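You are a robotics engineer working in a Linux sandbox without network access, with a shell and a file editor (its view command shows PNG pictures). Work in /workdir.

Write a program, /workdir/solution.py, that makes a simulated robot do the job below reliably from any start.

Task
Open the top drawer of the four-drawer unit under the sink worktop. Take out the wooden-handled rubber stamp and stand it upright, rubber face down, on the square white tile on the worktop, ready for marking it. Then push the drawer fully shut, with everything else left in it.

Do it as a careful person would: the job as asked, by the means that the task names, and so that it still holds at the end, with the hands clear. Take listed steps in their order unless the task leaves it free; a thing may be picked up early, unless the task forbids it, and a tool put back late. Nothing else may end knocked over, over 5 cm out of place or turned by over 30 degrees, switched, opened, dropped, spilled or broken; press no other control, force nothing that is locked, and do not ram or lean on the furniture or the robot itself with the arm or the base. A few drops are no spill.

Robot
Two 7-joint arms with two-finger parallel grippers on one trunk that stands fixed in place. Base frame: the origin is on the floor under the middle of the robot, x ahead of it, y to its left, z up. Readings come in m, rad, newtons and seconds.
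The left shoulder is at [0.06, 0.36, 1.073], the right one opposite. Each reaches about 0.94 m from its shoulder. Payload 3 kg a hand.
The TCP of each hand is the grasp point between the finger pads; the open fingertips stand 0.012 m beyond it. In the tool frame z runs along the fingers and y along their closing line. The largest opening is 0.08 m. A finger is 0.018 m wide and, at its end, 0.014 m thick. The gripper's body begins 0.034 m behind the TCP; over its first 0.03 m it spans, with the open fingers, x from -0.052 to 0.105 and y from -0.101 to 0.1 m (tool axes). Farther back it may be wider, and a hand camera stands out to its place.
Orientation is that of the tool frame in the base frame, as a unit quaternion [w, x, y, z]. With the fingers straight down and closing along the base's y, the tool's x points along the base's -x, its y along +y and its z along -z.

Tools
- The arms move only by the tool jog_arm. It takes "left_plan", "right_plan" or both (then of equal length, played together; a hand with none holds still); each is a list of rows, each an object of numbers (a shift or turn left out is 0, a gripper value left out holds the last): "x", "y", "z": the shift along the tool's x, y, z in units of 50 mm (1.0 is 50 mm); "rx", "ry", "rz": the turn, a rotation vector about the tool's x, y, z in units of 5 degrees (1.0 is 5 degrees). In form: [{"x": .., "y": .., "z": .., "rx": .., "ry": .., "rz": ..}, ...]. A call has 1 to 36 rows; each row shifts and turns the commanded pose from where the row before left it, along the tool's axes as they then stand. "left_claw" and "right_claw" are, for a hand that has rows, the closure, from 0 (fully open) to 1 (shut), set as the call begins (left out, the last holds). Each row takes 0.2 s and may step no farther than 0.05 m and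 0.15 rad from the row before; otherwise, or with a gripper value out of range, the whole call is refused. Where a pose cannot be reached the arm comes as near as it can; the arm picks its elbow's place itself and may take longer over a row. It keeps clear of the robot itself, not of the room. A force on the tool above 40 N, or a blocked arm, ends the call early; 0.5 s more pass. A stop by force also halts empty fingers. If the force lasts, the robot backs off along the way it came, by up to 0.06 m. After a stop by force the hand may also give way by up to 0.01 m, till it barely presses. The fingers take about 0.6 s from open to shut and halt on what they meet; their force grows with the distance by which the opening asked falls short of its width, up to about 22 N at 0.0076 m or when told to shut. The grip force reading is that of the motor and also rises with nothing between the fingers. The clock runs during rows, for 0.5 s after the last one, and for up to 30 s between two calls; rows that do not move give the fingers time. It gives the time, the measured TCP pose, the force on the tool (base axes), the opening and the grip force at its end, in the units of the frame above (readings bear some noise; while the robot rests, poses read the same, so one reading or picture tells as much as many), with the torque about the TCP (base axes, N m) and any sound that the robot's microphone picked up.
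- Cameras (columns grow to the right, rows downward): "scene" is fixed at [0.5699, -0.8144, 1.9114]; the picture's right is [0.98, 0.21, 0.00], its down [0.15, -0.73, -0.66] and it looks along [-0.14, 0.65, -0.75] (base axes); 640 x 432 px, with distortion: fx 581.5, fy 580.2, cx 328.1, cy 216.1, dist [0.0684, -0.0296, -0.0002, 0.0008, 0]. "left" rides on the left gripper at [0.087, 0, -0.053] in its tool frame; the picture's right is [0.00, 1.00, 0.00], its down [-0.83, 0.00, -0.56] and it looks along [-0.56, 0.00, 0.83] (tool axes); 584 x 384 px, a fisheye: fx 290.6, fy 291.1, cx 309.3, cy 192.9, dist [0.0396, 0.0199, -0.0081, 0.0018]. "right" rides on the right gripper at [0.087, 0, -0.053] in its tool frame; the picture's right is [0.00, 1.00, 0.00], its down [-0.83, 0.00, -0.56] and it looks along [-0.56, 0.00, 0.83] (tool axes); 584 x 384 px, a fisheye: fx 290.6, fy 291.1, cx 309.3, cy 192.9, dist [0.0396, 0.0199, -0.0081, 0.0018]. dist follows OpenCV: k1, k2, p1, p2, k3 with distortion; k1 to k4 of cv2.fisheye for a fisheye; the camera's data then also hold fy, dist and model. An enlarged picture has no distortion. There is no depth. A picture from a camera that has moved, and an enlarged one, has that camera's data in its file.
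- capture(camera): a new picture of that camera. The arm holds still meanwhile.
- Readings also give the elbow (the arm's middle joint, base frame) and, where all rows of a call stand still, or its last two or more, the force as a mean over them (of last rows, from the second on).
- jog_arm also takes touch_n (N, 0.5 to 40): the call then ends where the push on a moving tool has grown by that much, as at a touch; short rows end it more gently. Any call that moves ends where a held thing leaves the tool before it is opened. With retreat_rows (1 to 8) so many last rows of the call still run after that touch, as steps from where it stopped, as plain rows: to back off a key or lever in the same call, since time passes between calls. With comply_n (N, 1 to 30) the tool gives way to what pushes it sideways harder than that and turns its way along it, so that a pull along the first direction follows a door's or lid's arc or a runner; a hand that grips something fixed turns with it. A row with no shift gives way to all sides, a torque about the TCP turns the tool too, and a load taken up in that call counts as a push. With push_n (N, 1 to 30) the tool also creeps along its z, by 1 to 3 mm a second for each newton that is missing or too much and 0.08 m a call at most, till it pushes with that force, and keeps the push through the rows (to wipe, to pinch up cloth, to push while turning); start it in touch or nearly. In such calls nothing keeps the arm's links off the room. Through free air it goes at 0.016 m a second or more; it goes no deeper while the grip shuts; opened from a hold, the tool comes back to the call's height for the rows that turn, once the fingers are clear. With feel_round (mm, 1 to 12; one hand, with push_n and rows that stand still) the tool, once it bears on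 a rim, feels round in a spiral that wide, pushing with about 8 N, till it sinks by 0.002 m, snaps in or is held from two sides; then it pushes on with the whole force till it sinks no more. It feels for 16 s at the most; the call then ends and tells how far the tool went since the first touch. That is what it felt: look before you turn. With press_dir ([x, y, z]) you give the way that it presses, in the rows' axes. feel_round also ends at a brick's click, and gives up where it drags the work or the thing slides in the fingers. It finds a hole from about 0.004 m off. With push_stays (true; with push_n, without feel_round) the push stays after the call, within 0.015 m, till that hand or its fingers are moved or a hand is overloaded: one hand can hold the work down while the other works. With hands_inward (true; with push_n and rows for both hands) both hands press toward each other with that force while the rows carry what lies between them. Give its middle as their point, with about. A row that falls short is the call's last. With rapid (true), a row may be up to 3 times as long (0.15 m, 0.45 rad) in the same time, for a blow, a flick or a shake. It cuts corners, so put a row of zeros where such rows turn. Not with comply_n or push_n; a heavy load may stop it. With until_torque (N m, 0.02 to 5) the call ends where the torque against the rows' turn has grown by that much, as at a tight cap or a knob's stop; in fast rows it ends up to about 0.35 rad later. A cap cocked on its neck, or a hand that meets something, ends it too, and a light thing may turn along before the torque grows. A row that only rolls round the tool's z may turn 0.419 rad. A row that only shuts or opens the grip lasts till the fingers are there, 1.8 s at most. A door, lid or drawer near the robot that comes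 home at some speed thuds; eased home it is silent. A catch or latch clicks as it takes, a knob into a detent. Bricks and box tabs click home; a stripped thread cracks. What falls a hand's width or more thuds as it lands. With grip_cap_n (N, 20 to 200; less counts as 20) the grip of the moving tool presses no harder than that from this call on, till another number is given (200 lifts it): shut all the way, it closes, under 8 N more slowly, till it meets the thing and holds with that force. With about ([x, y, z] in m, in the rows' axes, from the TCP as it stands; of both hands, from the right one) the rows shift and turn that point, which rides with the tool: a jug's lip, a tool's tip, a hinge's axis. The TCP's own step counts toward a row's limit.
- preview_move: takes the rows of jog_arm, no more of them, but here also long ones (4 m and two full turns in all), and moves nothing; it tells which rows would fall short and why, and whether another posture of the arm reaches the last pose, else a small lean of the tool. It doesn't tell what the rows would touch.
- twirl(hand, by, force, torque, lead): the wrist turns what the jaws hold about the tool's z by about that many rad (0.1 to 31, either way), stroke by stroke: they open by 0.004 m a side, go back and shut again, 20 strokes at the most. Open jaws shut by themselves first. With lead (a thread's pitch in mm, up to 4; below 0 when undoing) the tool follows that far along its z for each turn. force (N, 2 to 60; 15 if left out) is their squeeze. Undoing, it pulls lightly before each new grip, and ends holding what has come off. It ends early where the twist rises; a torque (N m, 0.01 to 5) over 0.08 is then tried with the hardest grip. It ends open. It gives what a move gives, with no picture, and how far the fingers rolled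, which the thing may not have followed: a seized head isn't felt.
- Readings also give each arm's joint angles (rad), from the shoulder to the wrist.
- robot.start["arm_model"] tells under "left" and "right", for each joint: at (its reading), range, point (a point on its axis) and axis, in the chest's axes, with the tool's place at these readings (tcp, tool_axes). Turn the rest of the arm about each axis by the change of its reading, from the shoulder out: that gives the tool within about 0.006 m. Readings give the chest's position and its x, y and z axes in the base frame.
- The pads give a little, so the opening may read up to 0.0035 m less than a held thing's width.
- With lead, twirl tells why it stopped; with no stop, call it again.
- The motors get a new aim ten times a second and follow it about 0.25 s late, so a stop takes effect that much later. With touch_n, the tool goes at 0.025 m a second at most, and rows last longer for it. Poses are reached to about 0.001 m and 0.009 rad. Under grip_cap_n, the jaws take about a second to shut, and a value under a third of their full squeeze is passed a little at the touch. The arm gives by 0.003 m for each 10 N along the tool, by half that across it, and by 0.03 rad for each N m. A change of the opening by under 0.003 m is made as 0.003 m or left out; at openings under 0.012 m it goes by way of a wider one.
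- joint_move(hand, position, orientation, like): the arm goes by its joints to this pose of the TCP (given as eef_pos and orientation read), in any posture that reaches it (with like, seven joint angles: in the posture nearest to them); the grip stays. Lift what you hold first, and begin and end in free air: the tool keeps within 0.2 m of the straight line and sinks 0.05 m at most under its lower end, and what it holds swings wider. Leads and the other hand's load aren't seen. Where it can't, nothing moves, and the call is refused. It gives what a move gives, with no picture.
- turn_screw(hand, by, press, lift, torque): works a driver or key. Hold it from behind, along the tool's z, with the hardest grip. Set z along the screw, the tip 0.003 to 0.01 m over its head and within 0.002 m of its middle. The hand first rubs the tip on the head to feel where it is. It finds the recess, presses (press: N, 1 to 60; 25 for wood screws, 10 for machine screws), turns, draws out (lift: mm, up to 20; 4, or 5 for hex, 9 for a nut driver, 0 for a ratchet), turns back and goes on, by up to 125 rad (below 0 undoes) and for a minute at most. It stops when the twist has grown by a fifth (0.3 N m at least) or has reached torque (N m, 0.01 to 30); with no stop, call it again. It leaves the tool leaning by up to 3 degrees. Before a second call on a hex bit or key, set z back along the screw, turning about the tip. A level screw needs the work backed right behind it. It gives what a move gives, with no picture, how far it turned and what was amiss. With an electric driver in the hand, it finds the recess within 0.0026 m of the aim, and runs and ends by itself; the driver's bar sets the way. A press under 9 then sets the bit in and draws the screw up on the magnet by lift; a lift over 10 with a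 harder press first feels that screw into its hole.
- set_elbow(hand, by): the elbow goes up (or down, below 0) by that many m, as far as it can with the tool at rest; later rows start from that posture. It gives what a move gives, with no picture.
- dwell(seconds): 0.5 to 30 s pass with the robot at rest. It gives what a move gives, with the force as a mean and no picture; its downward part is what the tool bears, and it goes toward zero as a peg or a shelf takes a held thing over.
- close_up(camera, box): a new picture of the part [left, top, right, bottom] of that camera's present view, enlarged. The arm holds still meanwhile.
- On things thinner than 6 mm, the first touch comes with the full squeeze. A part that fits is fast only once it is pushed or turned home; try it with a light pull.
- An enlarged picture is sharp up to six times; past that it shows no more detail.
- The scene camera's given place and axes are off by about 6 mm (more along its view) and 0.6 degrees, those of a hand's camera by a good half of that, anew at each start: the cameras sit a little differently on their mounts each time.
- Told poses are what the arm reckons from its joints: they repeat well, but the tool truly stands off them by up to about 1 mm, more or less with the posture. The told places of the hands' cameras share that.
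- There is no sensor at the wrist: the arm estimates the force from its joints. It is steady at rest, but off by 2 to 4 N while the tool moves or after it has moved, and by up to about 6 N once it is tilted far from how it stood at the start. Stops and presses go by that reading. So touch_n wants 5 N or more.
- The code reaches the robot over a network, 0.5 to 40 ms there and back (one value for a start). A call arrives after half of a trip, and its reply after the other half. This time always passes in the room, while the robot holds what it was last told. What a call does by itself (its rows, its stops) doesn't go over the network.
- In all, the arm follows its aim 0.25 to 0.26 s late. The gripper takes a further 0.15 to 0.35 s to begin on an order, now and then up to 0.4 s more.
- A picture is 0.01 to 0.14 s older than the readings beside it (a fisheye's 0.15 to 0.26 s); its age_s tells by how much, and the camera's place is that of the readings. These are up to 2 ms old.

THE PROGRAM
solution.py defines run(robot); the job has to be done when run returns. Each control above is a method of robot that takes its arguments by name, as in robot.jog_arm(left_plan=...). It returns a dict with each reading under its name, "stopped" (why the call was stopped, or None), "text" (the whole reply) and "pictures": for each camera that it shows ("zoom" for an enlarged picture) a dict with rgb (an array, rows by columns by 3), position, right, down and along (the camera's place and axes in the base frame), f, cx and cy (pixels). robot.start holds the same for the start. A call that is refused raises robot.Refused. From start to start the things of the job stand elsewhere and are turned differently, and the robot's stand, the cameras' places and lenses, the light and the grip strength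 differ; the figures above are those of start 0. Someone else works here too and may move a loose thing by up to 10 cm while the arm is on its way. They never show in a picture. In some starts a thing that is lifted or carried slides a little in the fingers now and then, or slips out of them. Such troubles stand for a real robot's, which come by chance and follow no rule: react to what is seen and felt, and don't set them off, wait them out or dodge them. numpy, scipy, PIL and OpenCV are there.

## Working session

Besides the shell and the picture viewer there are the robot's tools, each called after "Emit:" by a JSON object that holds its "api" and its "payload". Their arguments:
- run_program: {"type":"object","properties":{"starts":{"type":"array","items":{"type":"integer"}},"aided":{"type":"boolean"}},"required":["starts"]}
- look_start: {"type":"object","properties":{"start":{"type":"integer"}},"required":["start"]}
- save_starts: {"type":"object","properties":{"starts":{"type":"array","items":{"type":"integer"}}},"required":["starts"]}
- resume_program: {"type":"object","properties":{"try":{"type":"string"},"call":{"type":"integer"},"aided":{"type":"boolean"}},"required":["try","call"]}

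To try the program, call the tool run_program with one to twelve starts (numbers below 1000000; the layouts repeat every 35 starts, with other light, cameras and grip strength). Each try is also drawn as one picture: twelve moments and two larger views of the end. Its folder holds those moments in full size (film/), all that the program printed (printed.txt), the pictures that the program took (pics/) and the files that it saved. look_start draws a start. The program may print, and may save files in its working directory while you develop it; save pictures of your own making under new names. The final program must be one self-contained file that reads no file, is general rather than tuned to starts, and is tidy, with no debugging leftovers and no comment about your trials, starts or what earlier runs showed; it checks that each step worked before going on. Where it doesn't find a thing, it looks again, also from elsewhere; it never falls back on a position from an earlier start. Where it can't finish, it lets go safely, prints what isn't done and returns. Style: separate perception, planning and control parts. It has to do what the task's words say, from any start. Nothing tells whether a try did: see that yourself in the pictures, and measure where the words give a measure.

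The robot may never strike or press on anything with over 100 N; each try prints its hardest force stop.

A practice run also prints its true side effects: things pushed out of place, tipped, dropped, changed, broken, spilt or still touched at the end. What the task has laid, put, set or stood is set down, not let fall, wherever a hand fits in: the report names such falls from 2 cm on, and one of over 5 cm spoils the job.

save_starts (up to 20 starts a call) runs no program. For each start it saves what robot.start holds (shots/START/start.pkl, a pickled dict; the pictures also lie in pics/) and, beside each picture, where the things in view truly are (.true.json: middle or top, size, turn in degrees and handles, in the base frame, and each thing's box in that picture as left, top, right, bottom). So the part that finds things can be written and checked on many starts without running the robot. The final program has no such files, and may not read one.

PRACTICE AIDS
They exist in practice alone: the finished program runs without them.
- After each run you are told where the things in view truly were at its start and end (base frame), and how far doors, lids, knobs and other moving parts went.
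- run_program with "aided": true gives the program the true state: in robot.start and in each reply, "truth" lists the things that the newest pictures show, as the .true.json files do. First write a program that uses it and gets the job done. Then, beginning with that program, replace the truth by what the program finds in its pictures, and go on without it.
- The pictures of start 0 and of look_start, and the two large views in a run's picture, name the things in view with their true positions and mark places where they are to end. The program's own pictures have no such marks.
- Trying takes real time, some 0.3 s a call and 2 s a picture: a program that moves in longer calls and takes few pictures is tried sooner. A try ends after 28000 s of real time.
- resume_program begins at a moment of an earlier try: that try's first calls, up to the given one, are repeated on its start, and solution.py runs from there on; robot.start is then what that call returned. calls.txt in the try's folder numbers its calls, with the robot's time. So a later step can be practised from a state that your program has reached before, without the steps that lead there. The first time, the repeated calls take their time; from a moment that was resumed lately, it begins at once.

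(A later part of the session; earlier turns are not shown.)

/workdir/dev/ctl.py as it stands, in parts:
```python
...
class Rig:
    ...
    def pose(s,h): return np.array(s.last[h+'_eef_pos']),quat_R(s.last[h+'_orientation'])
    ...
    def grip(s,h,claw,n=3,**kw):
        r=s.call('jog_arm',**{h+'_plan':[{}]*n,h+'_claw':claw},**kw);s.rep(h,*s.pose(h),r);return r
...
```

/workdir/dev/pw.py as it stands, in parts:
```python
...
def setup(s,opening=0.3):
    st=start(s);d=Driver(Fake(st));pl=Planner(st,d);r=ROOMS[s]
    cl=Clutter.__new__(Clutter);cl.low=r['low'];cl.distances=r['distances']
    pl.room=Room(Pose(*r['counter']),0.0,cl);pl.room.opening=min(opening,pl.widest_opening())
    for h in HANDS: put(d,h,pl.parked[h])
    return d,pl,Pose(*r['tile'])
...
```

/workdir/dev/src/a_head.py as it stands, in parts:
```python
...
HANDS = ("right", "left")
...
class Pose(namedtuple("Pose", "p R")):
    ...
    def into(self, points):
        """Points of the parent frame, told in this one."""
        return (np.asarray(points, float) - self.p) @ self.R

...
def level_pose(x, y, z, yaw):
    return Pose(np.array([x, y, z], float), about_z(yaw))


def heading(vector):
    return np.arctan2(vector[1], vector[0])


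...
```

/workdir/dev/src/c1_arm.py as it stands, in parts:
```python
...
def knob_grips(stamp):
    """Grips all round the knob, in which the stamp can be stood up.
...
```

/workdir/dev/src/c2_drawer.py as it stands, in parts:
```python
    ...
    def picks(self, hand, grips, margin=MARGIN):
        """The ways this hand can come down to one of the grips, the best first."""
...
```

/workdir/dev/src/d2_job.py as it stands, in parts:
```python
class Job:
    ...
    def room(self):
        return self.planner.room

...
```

```bash
cd /workdir/dev && cat src/b4_stamp.py; cat debug.py; cat drop.py; cat pw.py; cat mk_rooms.py; cat build.sh tb.sh; ls; ls /workdir; nproc
```

```text
def white_of(view):
    """The tint that white things have in a view."""
    colours = view.rgb[view.usable() > 0].astype(np.float32) + 1
    colours = colours[colours.max(1) < 252]
    grey = colours.mean(1, keepdims=True)
    return np.median((colours / grey)[grey[:, 0] >= np.percentile(grey, 60)], axis=0)


def stamp_colours(colours, white):
    """How much each pixel looks like the stamp's wood, its knob and its rubber (0 to 1 each)."""
    red, green, blue = np.moveaxis(colours / white, -1, 0)
    warmth = (red - blue) / (red + blue + 20)
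    hue = (green - blue) / np.maximum(red - blue, 1)
    hue = np.where(colours[..., 0] > 248, np.minimum(hue, 0.6), hue)       # overexposed wood turns yellow
    warm = np.clip((warmth - 0.07) / 0.1, 0, 1)
    wood = warm * np.clip((0.27 - np.abs(hue - 0.54)) / 0.08, 0, 1)
    rubber = warm * np.clip((0.4 - hue) / 0.1, 0, 1)
    grey = (red + green + blue) / 3
    neutral = np.abs(warmth) + np.abs(green - (red + blue) / 2) / (grey + 10) < 0.2
    dull = ndimage.grey_opening(grey, 15)       # without the gloss on the knob
    dark = np.clip((0.55 - dull / np.percentile(grey, 70)) / 0.2, 0, 1) * neutral
    return np.dstack([wood, dark * (1 - wood), rubber]).astype(np.float32)


class StampPicture:
    """The part of a view round one place, to compare drawings of the stamp with."""

    SIZE, CELL = 220, 0.0008
    WOOD, KNOB, RUBBER, OTHER = range(1, 5)
    INKS = np.eye(5, 3, -1, np.float32)
    # The stamp's convex parts, from its face upward.
    PARTS = ((RUBBER, box_corners(STAMP_RUBBER)), (WOOD, box_corners(STAMP_BLOCK)),
             (OTHER, lathed(STAMP_NECK)), (KNOB, lathed(STAMP_KNOB)))

    def __init__(self, view, place, hidden=()):
        camera = view.camera()
        toward = camera.into(place)
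        self.eye = Pose(camera.p, camera.R @ rotation(turn_between(UP, toward)))
        self.focal = np.linalg.norm(toward) / self.CELL
        self.place = place
        colours, self.seen = view.sample(self.eye.p + self.rays(np.dstack(np.indices((self.SIZE,) * 2)[::-1])),
                                         [part for part in hidden if self.covers(*part)])
        self.likeness = stamp_colours(colours, white_of(view)) * self.seen[..., None]
        self.gain = (self.likeness - np.float32(0.5)) * self.seen[..., None]

    def rays(self, cells):
        flat = (np.asarray(cells, float) - self.SIZE / 2) / self.focal
        return np.concatenate([flat, np.ones_like(flat[..., :1])], -1) @ self.eye.R.T

    def covers(self, frame, box):
        """Whether a box stands between the camera and the place's surroundings."""
        ends = self.place + box_corners(((-0.03, -0.03, 0.0), (0.03, 0.03, 0.0)))
        ends = ends[box_distance(frame.into(np.linspace(ends, self.place, 8)), box).min(0) > 0]
        return len(ends) > 0 and box_distance(frame.into(np.linspace(ends, self.eye.p, 80)), box).min() < 0

    def draw(self, stamp):
        """Which part of a stamp at that pose each cell shows, or 0."""
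        canvas = np.zeros((self.SIZE, self.SIZE), np.uint8)
        eye, seen_from = stamp.into(self.eye.p), self.eye.inverse().times(stamp)

        def paint(kind, points):
            local = seen_from.out(points)
            cells = 16 * (local[:, :2] / local[:, 2:] * self.focal + self.SIZE / 2)
            cv2.fillConvexPoly(canvas, cv2.convexHull(np.round(cells).astype(np.int32)), kind, shift=4)

        for kind, points in sorted(self.PARTS, key=lambda part: -np.abs(part[1][:, 2] - eye[2]).min()):
            paint(kind, points)
            if kind == self.WOOD and eye[1] < STAMP_LABEL[0][1]:
                paint(self.OTHER, box_corners(STAMP_LABEL))
        if eye[2] < 0:
            paint(self.OTHER, box_corners(STAMP_FACE))      # inked
        return canvas

    def score(self, stamp):
        return float(np.vdot(self.INKS[self.draw(stamp)], self.gain))

    def slide(self, stamp):
        """The best score for the stamp moved across its support, and its pose then."""
        reach = 32
        drawing = self.INKS[self.draw(stamp)[reach:-reach, reach:-reach]]
        _, best, _, corner = cv2.minMaxLoc(cv2.matchTemplate(self.gain, drawing, cv2.TM_CCORR))
        ray = self.rays(np.array(corner) - reach + self.SIZE / 2)
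        return best, stamp.shifted(self.eye.p + ray * (self.place[2] - self.eye.p[2]) / ray[2] - self.place)

    def evidence(self, stamp):
        """For the warm parts and for the knob: how many cells bear out this pose, and how many should."""
        drawing = self.draw(stamp)
        masks = np.dstack([drawing == kind for kind in (self.WOOD, self.KNOB, self.RUBBER)])
        cores = ndimage.minimum_filter(masks, (3, 3, 1)) & self.seen[..., None]
        around = ndimage.maximum_filter(masks, (25, 25, 1)) & ~ndimage.maximum_filter(drawing > 0, 3)[..., None]
        wood, dark, rubber = np.moveaxis(self.likeness, -1, 0)
        warm = wood[cores[..., 0]].sum() + np.maximum(wood, rubber)[cores[..., 2]].sum()
        return np.array([[warm, cores[..., ::2].sum() + (self.likeness * around)[..., ::2].sum()],
                         [dark[cores[..., 1]].sum(), cores[..., 1].sum()]])


def agreement(pictures, stamp, trusted=False):
    """How fully the pictures bear out a pose, from 0 to 1. A trusted pose may have its block hidden."""
    warm, dark = sum(picture.evidence(stamp) for picture in pictures)
    warm += 150 * trusted
    return min(warm[0] / max(warm[1], 150), 0.25 + dark[0] / max(dark[1], 200))


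def resting_poses(place, support):
    """The ways the stamp can rest on a level support with its block's middle over a place."""
    for upward, yaw in itertools.product((UP, *STAMP_SIDES), np.radians(15) * np.arange(24)):
        stamp = level_pose(0.0, 0.0, support, yaw).times(footing(upward).inverse())
        yield stamp.shifted((place - stamp.out(BLOCK_MIDDLE)) * [1, 1, 0])


def resting_guesses(picture, support, count):
    """The resting poses that suit a picture best."""
    slid = [picture.slide(pose) for pose in resting_poses(picture.place, support)]
    return [pose for _, pose in sorted(slid, key=lambda guess: -guess[0])[:count]]


def total_score(pictures, stamp):
    return sum(picture.score(stamp) for picture in pictures)


# The stamp's freedom in a fit, out of three shifts and three turns.
RESTING, LEANING, GRIPPED = np.eye(6)[[0, 1, 5]], np.eye(6), np.eye(6)[3:]


def fit_stamp(pictures, guesses, freedom=RESTING, pivot=BLOCK_MIDDLE):
    """The pose near one of the guesses that suits the pictures best."""

    def climb(stamp):
        best = total_score(pictures, stamp)
        for step in (0.003, 0.0015, 0.0007, 0.0003):
            for _ in range(12):
                before = best
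                for move in np.vstack([freedom, -freedom]) * step:
                    moved = stamp.turned(move[3:] / 0.035, pivot).shifted(move[:3])
                    score = total_score(pictures, moved)
                    if score > best:
                        best, stamp = score, moved
                if best == before:
                    break
        return best, stamp

    return max(map(climb, guesses), key=lambda fit: fit[0])[1]


# Where the stamp may be: how well the picture agrees, its pose, and the level that it rests on.
Sighting = namedtuple("Sighting", "agreement stamp support")


def spot_stamp(view, support_at, hidden):
    """Sightings of what may be the stamp, the likeliest first.

    support_at tells for a pixel the height of the surface that it shows, or None.
    """
    warm = stamp_colours(blur(view.rgb, 1.0), white_of(view))[..., ::2].sum(2) * view.usable() > 0.6
    _, _, sizes, centres = cv2.connectedComponentsWithStats(warm.astype(np.uint8))
    sightings = []
    for blob in 1 + np.argsort(-sizes[1:, cv2.CC_STAT_AREA])[:8]:
        support = support_at(centres[blob])
        if support is None:
            continue
        place = view.at_height(centres[blob], support + 0.018)
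        area = sizes[blob, cv2.CC_STAT_AREA] * (np.linalg.norm(place - view.camera().p) / view.focal[0]) ** 2
        if area < 0.5e-4:
            continue
        picture = StampPicture(view, place, hidden)
        stamp = fit_stamp([picture], resting_guesses(picture, support, 4))
        sightings.append(Sighting(agreement([picture], stamp), stamp, support))
        if sightings[-1].agreement > 0.85:
            break
    return sorted((seen for seen in sightings if seen.agreement > 0.15), key=lambda seen: -seen.agreement)


def measure_stamp(views, sighting, hidden):
    """The pose of a sighted stamp, from views from several sides; or None if they do not bear it out.

    Two views do for an upright stamp. A fallen one, which may be propped on something, needs more.
    """
    pictures = [StampPicture(view, sighting.stamp.out(BLOCK_MIDDLE), hidden) for view in views]
    stamp = fit_stamp(pictures, [sighting.stamp, pictures[-1].slide(sighting.stamp)[1]])
    DBG.append(agreement(pictures, stamp))
    if stamp.R[2, 2] > 0.99 and min(agreement([picture], stamp, True) for picture in pictures) > 0.8:
        return stamp if agreement(pictures, stamp) > 0.8 else None
    if len(views) < 4:
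        return None
    guesses = [stamp, *(pose for picture in pictures for pose in resting_guesses(picture, sighting.support, 2))]
    propped = [guess.turned(tip * guess.R[:, axis], BLOCK_MIDDLE).shifted(0.03 * abs(tip) * UP)
               for guess in guesses for axis in range(3) for tip in (0.3, -0.3)]
    guesses, propped = (sorted(poses, key=lambda pose: -total_score(pictures, pose))[:3] for poses in (guesses, propped))
    resting = fit_stamp(pictures, guesses)
    leaning = fit_stamp(pictures, [resting, *propped], LEANING)
    DBG.append((DBG[-1], agreement(pictures, resting), agreement(pictures, leaning)))
    stamp = leaning if agreement(pictures, leaning) > agreement(pictures, resting) + 0.05 else resting
    return stamp if agreement(pictures, stamp) > 0.52 else None


def check_stamp(view, stamp, hidden):
    """The stamp's pose bettered by a new view, if it is still about where it was; or None."""
    picture = StampPicture(view, stamp.out(BLOCK_MIDDLE), hidden)
    fitted = fit_stamp([picture], [stamp, picture.slide(stamp)[1]])
    moved = np.linalg.norm(fitted.out([BLOCK_MIDDLE, KNOB_MIDDLE]) - stamp.out([BLOCK_MIDDLE, KNOB_MIDDLE]), axis=1)
    DBG.append((agreement([picture], fitted, True), *moved))
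    return stamp.toward(fitted, 0.5) if moved.max() < 0.008 and agreement([picture], fitted, True) > 0.5 else None


def check_held(view, stamp):
    """The pose of the held stamp: as given, unless the view shows it swung in the fingers."""
    picture, pivot = StampPicture(view, view.tool.p), stamp.into(view.tool.out(PAD_AHEAD * UP))
    swung = [stamp.turned(angle * view.tool.R[:, 1], pivot) for angle in np.arange(-1.5, 1.6, 0.15)]
    fitted = fit_stamp([picture], [stamp, *sorted(swung, key=picture.score)[-2:]], GRIPPED, pivot)
    DBG.append((agreement([picture], stamp), agreement([picture], fitted), np.degrees(fitted.apart(stamp)[1])))
    sure = agreement([picture], fitted) > max(0.6, agreement([picture], stamp) + 0.15)
    return fitted if sure and fitted.apart(stamp)[1] > 0.14 else stamp


def stands_on(stamp, tile):
    """Whether the stamp is upright with all of its face well inside the tile."""
    corners = tile.into(stamp.out(box_corners(STAMP_BLOCK)))
    return stamp.R[2, 2] > 0.98 and np.abs(corners[:, :2]).max() < TILE_SIDE / 2 - 0.003



# ---- dev only ----
import pickle, time
_run = run
def run(robot):
    np.set_printoptions(precision=3, suppress=True, linewidth=200)
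    log = {'views': [], 'events': []}; J = []
    trace = open('trace.txt', 'w')
    def T(*a): print(*a, file=trace, flush=True)
    def who():
        import sys
        f = sys._getframe(2); names = []
        while f:
            if isinstance(f.f_locals.get('self'), Job): names.append(f.f_code.co_name)
            f = f.f_back
        return '/'.join(n for n in names[::-1] if n not in ('attempt', '<genexpr>', 'w'))
    init = Job.__init__
    def init2(s, r): J.append(s); init(s, r)
    Job.__init__ = init2
    call = Driver.call
    def call2(s, name, **a):
        try: r = call(s, name, **a)
        except Failure as e: T('REFUSED', name, who(), e); raise
        n = len(log['events']) + 1; log['events'].append((name, who(), r.get('truth')))
        h = a.get('hand') or a.get('camera') or ('left' if 'left_plan' in a else 'right')
        job = J[0]; c = job.room.counter if job.room else level_pose(0, 0, 0, 0)
        extra = ''
        if name == 'preview_move': extra = 'SHORT ' + ' '.join(l for l in r['text'].split('\n') if 'row' in l)[:300] if 'fall short' in r['text'] else 'ok'
        if name == 'joint_move' and np.abs(s.joints(h) - a['like']).max() > 0.15: extra = 'posture off %s' % (s.joints(h) - a['like'])
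        if name in ('capture', 'close_up'):
            v = s.view(h, r['pictures']['zoom' if name == 'close_up' else h])
            log['views'].append(dict(v.__dict__, told=tuple(v.told), tool=tuple(v.tool), hand=h, who=who(), call=n, truth=r.get('truth'),
                opening=job.room.opening if job.room else 0, stamp=job.stamp and tuple(job.stamp), tile=job.tile and tuple(job.tile)))
            extra = 'view %d' % (len(log['views']) - 1)
        snd = [l for l in r['text'].split('\n') if 'sound' in l.lower() or 'heard' in l.lower()]
        if name != 'dwell': T(n, '%.0f' % s.readings['clock'], name, h[0], who(), c.into(s.tool(h).p), 'g%.4f' % s.gap(h), 'F', np.round(s.force(h) @ c.R, 1), r.get('stopped') or '', extra, *snd)
        return r
    Driver.call = call2
    G = globals()
    def wrap(name, fmt):
        f = G[name]
        def w(*a, **k):
            DBG.clear(); r = f(*a, **k); T('   ', name, fmt(r, a), np.array(DBG[-1]) if DBG else ''); return r
        G[name] = w
    def P(p):
        if p is None: return None
        c = J[0].room.counter if J[0].room else level_pose(0, 0, 0, 0)
        return '%s base %s yaw %.1f up %.2f' % (c.into(p.p), np.round(p.p[:2], 4).tolist(), np.degrees(heading(p.R[:, 0])), p.R[2, 2])
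    wrap('find_counter', lambda r, a: P(r)); wrap('refine_counter', lambda r, a: P(r)); wrap('find_tile', lambda r, a: P(r))
    wrap('find_opening', lambda r, a: r and '%.4f' % r); wrap('spot_stamp', lambda r, a: ' ; '.join('%s %.2f' % (P(x.stamp), x.agreement) for x in r[:3]))
    wrap('measure_stamp', lambda r, a: P(r)); wrap('check_stamp', lambda r, a: P(r)); wrap('check_held', lambda r, a: 'same' if r is a[1] else P(r))
    ts = Job.take_stamp
    def ts2(s, pick): T('    pick', pick.hand, pick.grip.style, '%.2f' % pick.cost, 'room %.1f' % (1000 * s.planner.hand_clearance([pick.grip.pose], pick.grip.gap, 'stamp')[0])); return ts(s, pick)
    Job.take_stamp = ts2
    th = Job.take_handle
    def th2(s, hold, p): T('    hold', tuple(hold), p); return th(s, hold, p)
    Job.take_handle = th2
    t0 = time.process_time()
    try: _run(robot)
    finally:
        job = J[0]; log['mounts'] = job.driver.mounts; log['counter'] = job.room and tuple(job.room.counter)
        log['start'] = [dict(v.__dict__, told=tuple(v.told), tool=tuple(v.tool), hand=h) for h, v in zip(HANDS, job.overviews)]
        pickle.dump(log, open('log.pkl', 'wb'))
        T('cpu %.0f' % (time.process_time() - t0), job.driver.mounts)

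# dev: let the stamp fall once during the first lift, to practise the recovery
_lead = Job.lead
def lead_once(s, hand, path, speed):
    if getattr(s, 'dropped', False): return _lead(s, hand, path, speed)
    s.dropped = True
    rng = np.random.default_rng(int(abs(s.tile.p[0]) * 1e5))
    _lead(s, hand, path[:2], speed)
    t = s.driver.tool(hand); tilt = rng.uniform(0.45, 0.6) * rng.choice([-1, 1])
    s.driver.jog(hand, [t.turned(tilt * t.R[:, 1], [0, 0, 0]).shifted(0.03 * UP)], 0.08)
    s.driver.set_gap(hand, 0.06)
    s.driver.jog(hand, [t.shifted(0.03 * UP)], 0.08)
    s.check_grip(hand)
Job.lead = lead_once
# planner workbench
from lv import *
ROOMS=pickle.load(open('/workdir/dev/rooms.pkl','rb'))
class Fake:
    def __init__(s,st): s.start=st
def put(d,h,t):
    d.readings[h+'_eef_pos']=t.pose.p;d.readings[h+'_orientation']=np.roll(Rotation.from_matrix(t.pose.R).as_quat(),1);d.readings[h+'_joint angles']=t.q
def setup(s,opening=0.3):
    st=start(s);d=Driver(Fake(st));pl=Planner(st,d);r=ROOMS[s]
    cl=Clutter.__new__(Clutter);cl.low=r['low'];cl.distances=r['distances']
    pl.room=Room(Pose(*r['counter']),0.0,cl);pl.room.opening=min(opening,pl.widest_opening())
    for h in HANDS: put(d,h,pl.parked[h])
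    return d,pl,Pose(*r['tile'])
def lying(counter,x,y,yaw,level,side=1):
    """block middle over x,y of the counter frame; yaw: where the knob points (counter frame)"""
    R=about_z(yaw+np.pi/2*side)@rotation([np.pi/2*side,0,0])
    return counter.times(Pose(np.array([x,y,level+.015])-R@BLOCK_MIDDLE,R))
from lv import *
import glob,os
out={}
for d in sorted(glob.glob('/workdir/runs/01[3457]_start*')):
    run=os.path.basename(d);s=int(run.split('start')[1])
    L=load(run);V=[v for v in L['views'] if v.who.startswith('survey')][2:8]
    c=L['counter'];T=L['T']['blank tile'];tile=find_tile(V,c)
    if tile is None: print(run,'no tile');continue
    cl=Clutter(V,c,tile);out[s]=dict(counter=tuple(c),tile=tuple(tile),low=cl.low,distances=cl.distances.astype(np.float32),run=run)
    print(run,c.into(tile.p),flush=True)
pickle.dump(out,open('rooms.pkl','wb'))
#!/bin/bash
# usage: build.sh [extra files appended]
cd /workdir/dev
cat src/*.py "$@" > /workdir/solution.py
python3 -m py_compile /workdir/solution.py && wc -l /workdir/solution.py
rm -rf /workdir/__pycache__
#!/bin/bash
# brief trace: only decisions and gripping moves
./tr.sh $1 ${2:-0} ${3:-999} ${4:-150} | grep -v -e 'preview_move.*ok' -e 'joint_move.*\] *$' -e 'measure_stamp None' -e 'close_up' -e 'let_go' -e search_views -e shut_drawer -e open_drawer -e survey -e ' hold ' | sed 's/the force on the tool changed by as much as was asked/touch/; s/stopped in row//; s/jog_arm//'
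aided.py
build.sh
cam.py
camc.py
ctl.py
debug.py
drop.py
e1.py
e2.py
e3.py
e4.py
e5.py
e6.py
e6b.py
ed.py
kin.py
lg.py
lv.py
mk_rooms.py
mont.py
pw.py
resume.py
rooms.pkl
src
src_v1
stamps.pkl
t1.py
t10.py
t11.py
t12.py
t13.py
t14.py
t15.py
t16.py
t17.py
t18.py
t19.py
t2.py
t20.py
t21.py
t22.py
t23.py
t24.py
t25.py
t26.py
t27.py
t28.py
t29.py
t3.py
t30.py
t31.py
t32.py
t33.py
t34.py
t4.py
t40.py
t41.py
t42.py
t43.py
t44.py
t45.py
t46.py
t47.py
t5.py
t6.py
t7.py
t8.py
t9.py
tb.sh
tp1.py
tp2.py
tr.sh
dev
pics
runs
shots
solution.py
start0
summ.py
2
```

```bash
cd /workdir/dev && cat lv.py; cat tr.sh; ./tb.sh 021_start34 | head -70; ls /workdir/runs
```

```text
import pickle,glob,time,sys,re
from cam import start,truth
exec(open('/workdir/solution.py').read().split('# ---- dev only')[0])
np.set_printoptions(precision=4,suppress=True,linewidth=200)
def load(run):
    log=pickle.load(open(f'/workdir/runs/{run}/log.pkl','rb'))
    def un(v):
        w=View.__new__(View);w.__dict__.update(v);w.told=Pose(*v['told']);w.tool=Pose(*v['tool']);w.mount=log['mounts'][v['hand']]
        for k in('stamp','tile'):
            if v.get(k): setattr(w,k,Pose(*v[k]))
        return w
    log['views']=[un(v) for v in log['views']];log['start']=[un(v) for v in log['start']]
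    log['counter']=log['counter'] and Pose(*log['counter']);s=log['s']=int(run.split('start')[1])
    log['T']=truth(s%35);dr=log['T']['top worktop drawer'];log['true_counter']=level_pose(*dr['handles'][0][:2],0,heading(-np.array(dr['axis'])))
    return log
def mont(ims,cols,w,out='/tmp/m.png'):
    ims=[np.clip(i,0,255).astype(np.uint8) for i in ims];ims=[cv2.cvtColor(i,cv2.COLOR_GRAY2RGB) if i.ndim==2 else i for i in ims]
    ims=[cv2.resize(i,(w,int(round(i.shape[0]*w/i.shape[1]))),interpolation=cv2.INTER_AREA if i.shape[1]>w else cv2.INTER_LINEAR) for i in ims]
    h=max(i.shape[0] for i in ims);rows=-(-len(ims)//cols);M=np.zeros((rows*h,cols*w,3),np.uint8)
    for k,i in enumerate(ims): M[k//cols*h:k//cols*h+i.shape[0],k%cols*w:k%cols*w+w]=i
    cv2.imwrite(out,M[...,::-1])
if __name__=='__main__':
    ims=[]
    for a in sys.argv[3:]:
        run,ks=a.split(':');L=load(run);ims+=[L['views'][int(k)].rgb for k in ks.split(',')]
    mont(ims,int(sys.argv[1]),int(sys.argv[2]))
#!/bin/bash
# tr.sh run from to
sed 's/stand_stamp\///; s/move_stamp\///; s/slide_drawer\///; s/\/views_of//; s/ base \[[^]]*\]//; s/; the commanded pose.*//' /workdir/runs/$1/trace.txt | tr -s ' ' | awk -v a=$2 -v b=$3 '/^[0-9]/{n=$1} n>=a&&n<=b' | cut -c1-${4:-190}
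 find_counter [ 0.668 -0.039 0. ] yaw 0.0 up 1.00 
 refine_counter [0.01 0.001 0. ] yaw 0.1 up 1.00 [0.158 0.144 0.317 0.125 0.131 0.072 0.043 0.184 0.176 0.087 0.173 0.152]
 find_tile [0.255 0.124 0.917] yaw 28.1 up 1.00 0.742581
 find_opening -0.0020 0.20628011
 find_opening 0.2983 0.21756192
 spot_stamp [-0.186 0.086 0.767] yaw -12.5 up 1.00 0.98 
66 111  l locate_stamp [-0.234 0.035 0.957] g0.0797 F [1.1 1.8 2.1] 
 measure_stamp [-0.187 0.085 0.767] yaw -12.5 up 1.00 0.9782512438799511
 pick right (-0.15, 0.0, 0.002) 0.30 room 14.7
74 141  r take_stamp [-0.185 0.086 0.9 ] g0.0800 F [ 0.5 -1.5 0.1] 
 check_stamp [-0.185 0.086 0.767] yaw -11.4 up 1.00 [0.993 0.003 0.003]
77 144  r take_stamp [-0.185 0.086 0.9 ] g0.0382 F [ 0.5 -1.4 0. ] 
78 145  r take_stamp [-0.185 0.085 0.864] g0.0382 F [-0.5 -0.8 1.2] 
79 148  r take_stamp [-0.185 0.086 0.831] g0.0382 F [ 0.2 -0.6 1. ] 
80 149  r take_stamp [-0.185 0.086 0.831] g0.0257 F [ 0.3 -0.5 1.3] 
81 151  r take_stamp/lead [-0.186 0.085 0.9 ] g0.0257 F [ 0.2 -2. -1.9] 
82 152  r take_stamp [-0.185 0.085 0.93 ] g0.0257 F [ 2.1 -1.6 -0.9] 
83 154  r take_stamp [-0.185 0.085 0.93 ] g0.0598 F [ 2. -1.7 -0.7] 
84 155  r take_stamp [-0.185 0.086 0.93 ] g0.0598 F [-0.9 -2.3 0.4] 
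 spot_stamp [-0.085 -0.064 0.767] yaw 69.6 up 1.00 0.87 
 measure_stamp [-0.085 -0.06 0.767] yaw 66.3 up 1.00 0.9003215071277212
 pick right (0.0, 0.0, 0.002) 0.18 room 19.3
98 192  r take_stamp [-0.086 -0.06 0.9 ] g0.0797 F [-0.6 -1.2 -0.3] 
 check_stamp [-0.082 -0.061 0.767] yaw 67.8 up 1.00 [0.866 0.007 0.007]
101 195  r take_stamp [-0.086 -0.06 0.9 ] g0.0382 F [-0.5 -1.1 -0.3] 
102 196  r take_stamp [-0.082 -0.061 0.866] g0.0382 F [-0. -1.8 1.8] 
103 199  r take_stamp [-0.082 -0.061 0.83 ] g0.0382 F [ 0.3 -1.4 0.3] 
104 200  r take_stamp [-0.082 -0.061 0.83 ] g0.0266 F [ 0.3 -1.3 0.2] 
105 204  r take_stamp/lead [-0.084 -0.06 1.032] g0.0266 F [-0.7 -1.2 -1.4] 
 check_held [-0.071 -0.06 0.97 ] yaw 73.0 up 0.98 [ 0.628 0.826 13.846]
109 208  r deliver/carry/lead [ 0.061 -0.054 1.042] g0.0266 F [ 0.3 -1.9 0.2] 
 check_held same [0.823 0.826 1.146]
112 212  r set_down [ 0.061 -0.054 0.993] g0.0266 F [ 0.6 -1. 0.8] 
113 218  r set_down [ 0.06 -0.053 0.966] g0.0266 F [ 1.1 -2.3 1.9]  27 (right hand): the force on the tool changed by as much as 
 spot_stamp [ 0.053 -0.036 0.91 ] yaw -153.6 up 1.00 0.99 
 measure_stamp [ 0.052 -0.037 0.91 ] yaw -152.9 up 1.00 0.9567680232510802
 find_tile [0.243 0.124 0.917] yaw 28.1 up 1.00 0.48958832
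 pick right (0.0, 0.0, 0.002) 0.10 room 51.0
126 263  r take_stamp [ 0.052 -0.036 1.043] g0.0794 F [-0.1 -2.1 1.3] 
 check_stamp [ 0.052 -0.037 0.91 ] yaw -152.9 up 1.00 [0.972 0.001 0.001]
129 266  r take_stamp [ 0.052 -0.037 1.043] g0.0383 F [-0. -2.1 1.3] 
130 267  r take_stamp [ 0.052 -0.037 1.009] g0.0383 F [-0.9 -1.4 -1.6] 
131 269  r take_stamp [ 0.053 -0.037 0.973] g0.0383 F [-0.1 -1. 0.7] 
132 271  r take_stamp [ 0.053 -0.037 0.973] g0.0257 F [ 0.1 -0.9 0.1] 
133 273  r take_stamp/lead [ 0.052 -0.037 1.073] g0.0257 F [ 0.4 -1.6 -0.6] 
 check_held same [0.998 0.998 0. ]
137 277  r deliver/carry/lead [ 0.061 -0.133 1.043] g0.0257 F [-0.6 -1. -2.3] 
 check_held same [0.999 0.999 0. ]
140 281  r set_down [ 0.061 -0.133 0.993] g0.0257 F [-0. -1.4 -0.2] 
141 286  r set_down [ 0.06 -0.133 0.972] g0.0257 F [ 0.9 -1.3 1.3]  21 (right hand): the force on the tool changed by as much as 
 spot_stamp [ 0.062 -0.132 0.91 ] yaw -153.8 up 1.00 0.99 
 measure_stamp [ 0.061 -0.132 0.91 ] yaw -152.6 up 1.00 0.9479271745152644
 find_tile None 0.38
 find_tile [0.244 0.122 0.917] yaw 28.1 up 1.00 1.2471836
 pick right (0.0, 0.0, 0.002) 0.10 room 51.0
158 334  r take_stamp [ 0.061 -0.132 1.043] g0.0800 F [ 0.9 -1.7 0. ] 
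 check_stamp [ 0.061 -0.132 0.91 ] yaw -153.8 up 1.00 [0.984 0.001 0.001]
161 337  r take_stamp [ 0.061 -0.132 1.043] g0.0380 F [ 0.7 -1.8 0.2] 
162 338  r take_stamp [ 0.061 -0.133 1.008] g0.0380 F [-0.5 -1.6 0.9] 
163 341  r take_stamp [ 0.061 -0.132 0.973] g0.0380 F [-1.5 -2.5 1.4] 
164 342  r take_stamp [ 0.061 -0.132 0.973] g0.0253 F [-1.5 -2.4 1.2] 
165 344  r take_stamp/lead [ 0.061 -0.132 1.073] g0.0253 F [-0.4 -1.5 -1.7] 
 check_held same [0.989 0.99 1.998]
169 348  r deliver/carry/lead [ 0.06 -0.053 1.043] g0.0253 F [-0.1 -1.6 -1.1] 
 check_held same [0.999 0.999 1.098]
172 352  r set_down [ 0.06 -0.053 0.992] g0.0253 F [ 0.1 -1.4 -0.3] 
173 357  r set_down [ 0.061 -0.053 0.973] g0.0253 F [-0.4 -2.1 0.5]  20 (right hand): the force on the tool changed by as much as
 spot_stamp [ 0.061 -0.052 0.91 ] yaw -152.7 up 1.00 0.99 
 measure_stamp [ 0.06 -0.052 0.91 ] yaw -153.4 up 1.00 0.9542812084595552
 find_tile [0.243 0.124 0.917] yaw 28.1 up 1.00 0.49130002
003_start4
004_start0
004_start1
004_start10
004_start11
004_start12
004_start2
004_start3
004_start5
004_start6
004_start7
004_start8
004_start9
005_start9
006_start9
007_start9
008_start0
008_start16
008_start3
008_start9
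009_start16
010_start12
010_start15
010_start16
010_start18
010_start3
010_start5
010_start6
010_start7
011_start7
012_start18
013_start1
013_start9
014_start0
014_start13
014_start2
014_start3
014_start4
014_start5
014_start6
014_start8
015_start0
015_start10
015_start11
015_start12
015_start14
015_start15
015_start16
015_start17
015_start18
015_start7
016_start0
017_start19
017_start20
017_start21
017_start22
017_start23
017_start24
017_start25
017_start26
017_start27
017_start28
017_start29
017_start30
018_start0
019_start0
020_start28
021_start12
021_start16
021_start31
021_start34
021_start6
021_start9
```

```bash
cd /workdir/dev && sed -i "s#01\[3457\]_start\*#0[12][13457]_start*#" mk_rooms.py && ./build.sh debug.py && time python3 mk_rooms.py 2>&1 | tail -40; grep -n -A22 "^def knob_grips" src_v1/c1_arm.py
```

```text
1903 /workdir/solution.py
Traceback (most recent call last):
  File "/workdir/dev/mk_rooms.py", line 6, in <module>
    L=load(run);V=[v for v in L['views'] if v.who.startswith('survey')][2:8]
  File "/workdir/dev/lv.py", line 6, in load
    log=pickle.load(open(f'/workdir/runs/{run}/log.pkl','rb'))
                    ~~~~^^^^^^^^^^^^^^^^^^^^^^^^^^^^^^^^^^^^^
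FileNotFoundError: [Errno 2] No such file or directory: '/workdir/runs/011_start7/log.pkl'
153:def knob_grips():
154-    """(style, tool pose in the stamp's frame) for grips all round the knob.
155-
156-    A style is the lean, the cant and how far the TCP stays short of the knob's middle.
157-    """
158-    slight = itertools.product((0.0, 0.15, -0.15, 0.3, -0.3, 0.45, -0.45),
159-                               (0.0, 0.15, -0.15, 0.3, -0.3, 0.42, -0.42), (0.002,))
160-    strong = itertools.product((-0.6, -0.8, -1.0, -1.2), (0.0,), (0.002, 0.005))
161-    for style, spin in itertools.product([*slight, *strong], np.radians(10) * np.arange(36)):
162-        axes = fingers_down(spin, *style[:2])
163-        yield style, Pose(KNOB_HEIGHT * UP - style[2] * axes[:, 2], axes)
164-
165-
166-KNOB_GRIPS = list(knob_grips())
167-
168-
169-class Candidates:
170-    """Paths of one arm, followed pose by pose side by side. Each keeps its worst margins."""
171-
172-    def __init__(self, planner, hand, q, alive):
173-        self.planner, self.hand, self.q = planner, hand, np.array(q)
174-        self.alive = np.array(alive)
175-        self.freedom, self.hand_room, self.arm_room = np.full((3, len(self.q)), np.inf)
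real	0m0.634s
user	0m0.635s
sys	0m0.109s
```

```bash
cd /workdir/dev && sed -i "s#for d in sorted(glob.glob('/workdir/runs/0\[12\]\[13457\]_start\*')):#for d in sorted(glob.glob('/workdir/runs/01[3457]_start*')+glob.glob('/workdir/runs/021_start*')):#" mk_rooms.py && time python3 mk_rooms.py 2>&1 | tail -40 | tr '\n' ';'
```

```text
013_start1 [ 0.1865 -0.1801  0.917 ];013_start9 [ 0.0779 -0.1591  0.917 ];014_start0 [ 0.0609 -0.1115  0.917 ];014_start13 [ 0.2872 -0.022   0.917 ];014_start2 [ 0.17   -0.1646  0.917 ];014_start3 [ 0.045  -0.0223  0.917 ];014_start4 [ 0.1933 -0.1583  0.917 ];014_start5 [0.2628 0.0201 0.917 ];014_start6 [0.3543 0.0533 0.917 ];014_start8 [0.3148 0.0012 0.917 ];015_start0 [ 0.0609 -0.1115  0.917 ];015_start10 [ 0.1028 -0.1307  0.917 ];015_start11 [ 0.0987 -0.0887  0.917 ];015_start12 [0.2431 0.1434 0.917 ];015_start14 [0.261  0.0991 0.917 ];015_start15 [ 0.1602 -0.0073  0.917 ];015_start16 [0.3032 0.1391 0.917 ];015_start17 [0.3509 0.0531 0.917 ];015_start18 [ 0.298 -0.006  0.917];015_start7 [ 0.2276 -0.0119  0.917 ];017_start19 [ 0.0693 -0.0891  0.917 ];017_start20 [ 0.0648 -0.0129  0.917 ];017_start21 [0.2687 0.0168 0.917 ];017_start22 [ 0.2364 -0.0088  0.917 ];017_start23 [ 0.1699 -0.179   0.917 ];017_start24 [ 0.0711 -0.1448  0.917 ];017_start25 [ 0.1264 -0.0457  0.917 ];017_start26 [ 0.0959 -0.0251  0.917 ];017_start27 [ 0.1101 -0.0746  0.917 ];017_start28 [0.2079 0.0272 0.917 ];017_start29 [ 0.1306 -0.1321  0.917 ];017_start30 [ 0.1974 -0.1193  0.917 ];021_start12 [0.2413 0.1456 0.917 ];021_start16 [0.2992 0.141  0.917 ];021_start31 [0.2492 0.1116 0.917 ];021_start34 [0.2437 0.1219 0.917 ];021_start6 [0.3525 0.0555 0.917 ];021_start9 [ 0.0765 -0.1577  0.917 ];
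real	0m48.702s
user	0m50.221s
sys	0m2.734s
```

```bash
cd /workdir/dev && cat > t50.py <<'EOF'
from pw import *
import sys
for s in map(int,sys.argv[1:]):
    d,pl,tile=setup(s);c=pl.room.counter
    print('layout',s,'counter',c.p,np.degrees(heading(c.R[:,0])),'tile',c.into(tile.p),tile.p)
    for h in HANDS:
        print(h,'shoulder dist',np.linalg.norm(tile.p-pl.arms[h].shoulder),pl.arms[h].shoulder)
        P=pl.picks(h,list(knob_grips(level_pose(*tile.p,0.0))))
        best={}
        for p in P: best.setdefault(p.grip.style,[]).append((round(p.cost,2),int(round(np.degrees(heading(-p.grip.pose.R[:,0]))))))
        for k,v in list(best.items())[:12]: print('   ',k,v[:6],len(v))
EOF
python3 t50.py 34 12 16 31
```

```text
layout 34 counter [ 0.6798 -0.0382  0.    ] 0.09435428964704944 tile [0.2437 0.1219 0.917 ] [0.9233 0.0841 0.917 ]
right shoulder dist 0.9833710018193927 [ 0.06   -0.3601  1.0729]
left shoulder dist 0.9193928944577403 [0.0602 0.3599 1.0729]
    (-0.45, 0.42, 0.002) [(np.float64(2.43), -159)] 1
    (-1.0, 0.0, 0.002) [(np.float64(2.78), 120)] 1
    (-1.0, 0.0, 0.005) [(np.float64(2.78), 120)] 1
    (-1.0, 0.0, 0.007) [(np.float64(2.78), 120)] 1
layout 12 counter [0.6478 0.0311 0.    ] 44.96481230475772 tile [0.2413 0.1456 0.917 ] [0.7156 0.3046 0.917 ]
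right shoulder dist 0.9463583703214817 [ 0.06   -0.3598  1.0729]
left shoulder dist 0.6761822766131023 [0.06   0.3602 1.0729]
    (0.0, 0.0, 0.002) [(np.float64(0.1), 0), (np.float64(0.1), 10), (np.float64(0.1), 20), (np.float64(0.1), 30), (np.float64(0.1), 40), (np.float64(0.1), 50)] 33
    (0.15, 0.0, 0.002) [(np.float64(0.16), 0), (np.float64(0.16), 10), (np.float64(0.16), 20), (np.float64(0.16), 30), (np.float64(0.16), 70), (np.float64(0.16), 80)] 33
    (-0.15, 0.0, 0.002) [(np.float64(0.16), 0), (np.float64(0.16), 180), (np.float64(0.16), -170), (np.float64(0.16), -160), (np.float64(0.16), -150), (np.float64(0.16), -140)] 32
    (-0.3, 0.0, 0.002) [(np.float64(0.22), 180), (np.float64(0.22), -170), (np.float64(0.22), -160), (np.float64(0.22), -120), (np.float64(0.22), -110), (np.float64(0.22), -100)] 33
    (-0.45, 0.0, 0.002) [(np.float64(0.28), 180), (np.float64(0.28), -90), (np.float64(0.28), -80), (np.float64(0.28), -50), (np.float64(0.28), -40), (np.float64(0.28), -60)] 32
    (0.3, 0.0, 0.002) [(np.float64(0.32), 0), (np.float64(0.32), 10), (np.float64(0.32), -20), (np.float64(0.32), -10), (np.float64(0.34), -30), (np.float64(0.46), -40)] 32
    (0.0, 0.15, 0.002) [(np.float64(0.32), 0), (np.float64(0.32), 10), (np.float64(0.32), 20), (np.float64(0.32), 30), (np.float64(0.32), 40), (np.float64(0.32), 50)] 32
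    (0.0, -0.15, 0.002) [(np.float64(0.32), 70), (np.float64(0.32), 80), (np.float64(0.32), 170), (np.float64(0.32), 180), (np.float64(0.32), -170), (np.float64(0.32), -160)] 32
    (-0.6, 0.0, 0.002) [(np.float64(0.37), -170), (np.float64(0.4), -80), (np.float64(0.44), -60), (np.float64(0.45), -50), (np.float64(0.47), -70), (np.float64(0.48), -160)] 23
    (0.15, 0.15, 0.002) [(np.float64(0.38), -1), (np.float64(0.38), 9), (np.float64(0.38), 19), (np.float64(0.38), 59), (np.float64(0.38), 69), (np.float64(0.38), 79)] 33
    (0.15, -0.15, 0.002) [(np.float64(0.38), 71), (np.float64(0.38), 171), (np.float64(0.38), -179), (np.float64(0.38), -169), (np.float64(0.38), -159), (np.float64(0.38), -149)] 33
    (-0.15, 0.15, 0.002) [(np.float64(0.38), 1), (np.float64(0.38), 11), (np.float64(0.38), 21), (np.float64(0.38), 31), (np.float64(0.38), -139), (np.float64(0.38), -129)] 33
layout 16 counter [ 0.6309 -0.1879  0.    ] -0.14033655228339065 tile [0.2992 0.141  0.917 ] [ 0.9305 -0.0476  0.917 ]
right shoulder dist 0.9378287111813419 [ 0.06   -0.3599  1.0729]
    (-1.15, 0.0, 0.002) [(np.float64(1.92), -130)] 1
    (-1.15, 0.0, 0.005) [(np.float64(1.95), -130)] 1
    (-1.15, 0.0, 0.007) [(np.float64(1.98), -130)] 1
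    (-1.3, 0.0, 0.007) [(np.float64(2.17), -120)] 1
    (-1.3, 0.0, 0.005) [(np.float64(2.2), -120)] 1
left shoulder dist 0.9737709707738836 [0.06   0.3601 1.0729]
layout 31 counter [ 0.5798 -0.039   0.    ] -0.10283973777085434 tile [0.2492 0.1116 0.917 ] [0.8293 0.0721 0.917 ]
right shoulder dist 0.8963205447909404 [ 0.0597 -0.36    1.073 ]
    (-0.6, 0.0, 0.002) [(np.float64(0.63), -140), (np.float64(0.72), -150), (np.float64(0.94), -160), (np.float64(1.06), -130), (np.float64(1.22), -170), (np.float64(1.73), 180)] 6
    (-0.8, 0.0, 0.002) [(np.float64(0.77), -140), (np.float64(0.81), -150), (np.float64(0.9), -160), (np.float64(0.97), -170), (np.float64(1.06), 180), (np.float64(1.36), -130)] 7
    (-0.6, 0.0, 0.005) [(np.float64(0.77), -140), (np.float64(0.78), -150), (np.float64(1.0), -160), (np.float64(1.2), -130), (np.float64(1.28), -170), (np.float64(1.75), 180)] 6
    (-0.6, 0.0, 0.007) [(np.float64(0.83), -150), (np.float64(0.87), -140), (np.float64(1.04), -160), (np.float64(1.29), -130), (np.float64(1.32), -170), (np.float64(1.78), 180)] 6
    (-0.8, 0.0, 0.005) [(np.float64(0.85), -140), (np.float64(0.9), -150), (np.float64(0.99), -160), (np.float64(1.06), -170), (np.float64(1.15), 180), (np.float64(1.47), -130)] 7
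    (-0.8, 0.0, 0.007) [(np.float64(0.9), -140), (np.float64(0.96), -150), (np.float64(1.05), -160), (np.float64(1.12), -170), (np.float64(1.24), 180), (np.float64(1.57), -130)] 7
    (-0.45, -0.42, 0.002) [(np.float64(1.02), 169), (np.float64(1.03), 179), (np.float64(1.22), 159), (np.float64(1.36), 149), (np.float64(1.49), 139), (np.float64(1.54), -171)] 8
    (-0.45, -0.3, 0.002) [(np.float64(1.07), 172), (np.float64(1.09), -178), (np.float64(1.19), 162), (np.float64(1.41), 152), (np.float64(1.73), 142)] 5
    (-0.3, -0.42, 0.002) [(np.float64(1.13), 163), (np.float64(1.16), 153), (np.float64(1.33), 173), (np.float64(1.34), 143), (np.float64(1.56), 133), (np.float64(1.88), 123)] 6
    (-1.15, 0.0, 0.002) [(np.float64(1.23), -110), (np.float64(1.44), -100)] 2
    (-1.0, 0.0, 0.002) [(np.float64(1.28), -110), (np.float64(1.5), -100), (np.float64(1.7), -120), (np.float64(2.06), -140), (np.float64(2.63), -130)] 5
    (-1.15, 0.0, 0.005) [(np.float64(1.34), -110), (np.float64(1.57), -100)] 2
left shoulder dist 0.83608057561769 [0.0599 0.36   1.073 ]
    (-0.3, 0.0, 0.002) [(np.float64(0.27), 160), (np.float64(0.29), 170), (np.float64(0.37), 180), (np.float64(0.43), 150), (np.float64(0.51), -170), (np.float64(0.75), -160)] 7
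    (0.3, 0.0, 0.002) [(np.float64(0.4), -30), (np.float64(0.46), -40), (np.float64(0.59), -50), (np.float64(0.82), -60), (np.float64(0.85), 20), (np.float64(0.9), 10)] 9
    (-0.3, 0.15, 0.002) [(np.float64(0.44), -137), (np.float64(0.45), 173), (np.float64(0.47), -147), (np.float64(0.49), 163), (np.float64(0.52), -177), (np.float64(0.52), -157)] 11
    (-0.45, 0.0, 0.002) [(np.float64(0.46), -160), (np.float64(0.48), -150), (np.float64(0.57), -170), (np.float64(0.67), 180), (np.float64(0.71), 160), (np.float64(0.72), 170)] 10
    (-0.3, -0.15, 0.002) [(np.float64(0.52), 157), (np.float64(0.53), 147), (np.float64(0.75), 167), (np.float64(0.79), 87), (np.float64(0.85), 77), (np.float64(0.88), 137)] 9
    (0.45, 0.0, 0.002) [(np.float64(0.53), -60), (np.float64(0.66), -70), (np.float64(0.73), -50), (np.float64(0.76), 30), (np.float64(0.81), 20), (np.float64(1.12), -80)] 9
    (0.3, -0.15, 0.002) [(np.float64(0.54), 43), (np.float64(0.58), 33), (np.float64(0.63), 23), (np.float64(0.68), 53), (np.float64(0.81), -27), (np.float64(1.09), -17)] 11
    (0.0, 0.3, 0.002) [(np.float64(0.55), -140), (np.float64(0.55), -130), (np.float64(0.58), -150), (np.float64(0.73), -120), (np.float64(0.76), -70), (np.float64(0.8), -100)] 11
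    (0.0, -0.3, 0.002) [(np.float64(0.55), 40), (np.float64(0.55), 50), (np.float64(0.59), 30), (np.float64(0.73), 60), (np.float64(0.86), 70), (np.float64(0.88), 20)] 8
    (0.3, 0.15, 0.002) [(np.float64(0.59), -63), (np.float64(0.59), -73), (np.float64(0.64), -53), (np.float64(0.65), -43), (np.float64(0.7), -33), (np.float64(0.7), -93)] 11
    (0.15, 0.3, 0.002) [(np.float64(0.61), -133), (np.float64(0.61), -53), (np.float64(0.64), -63), (np.float64(0.65), -123), (np.float64(0.78), -103), (np.float64(0.84), -43)] 11
    (0.15, -0.3, 0.002) [(np.float64(0.61), 13), (np.float64(0.61), 23), (np.float64(0.67), 33), (np.float64(0.72), 43), (np.float64(0.83), 53), (np.float64(0.87), 3)] 11
```

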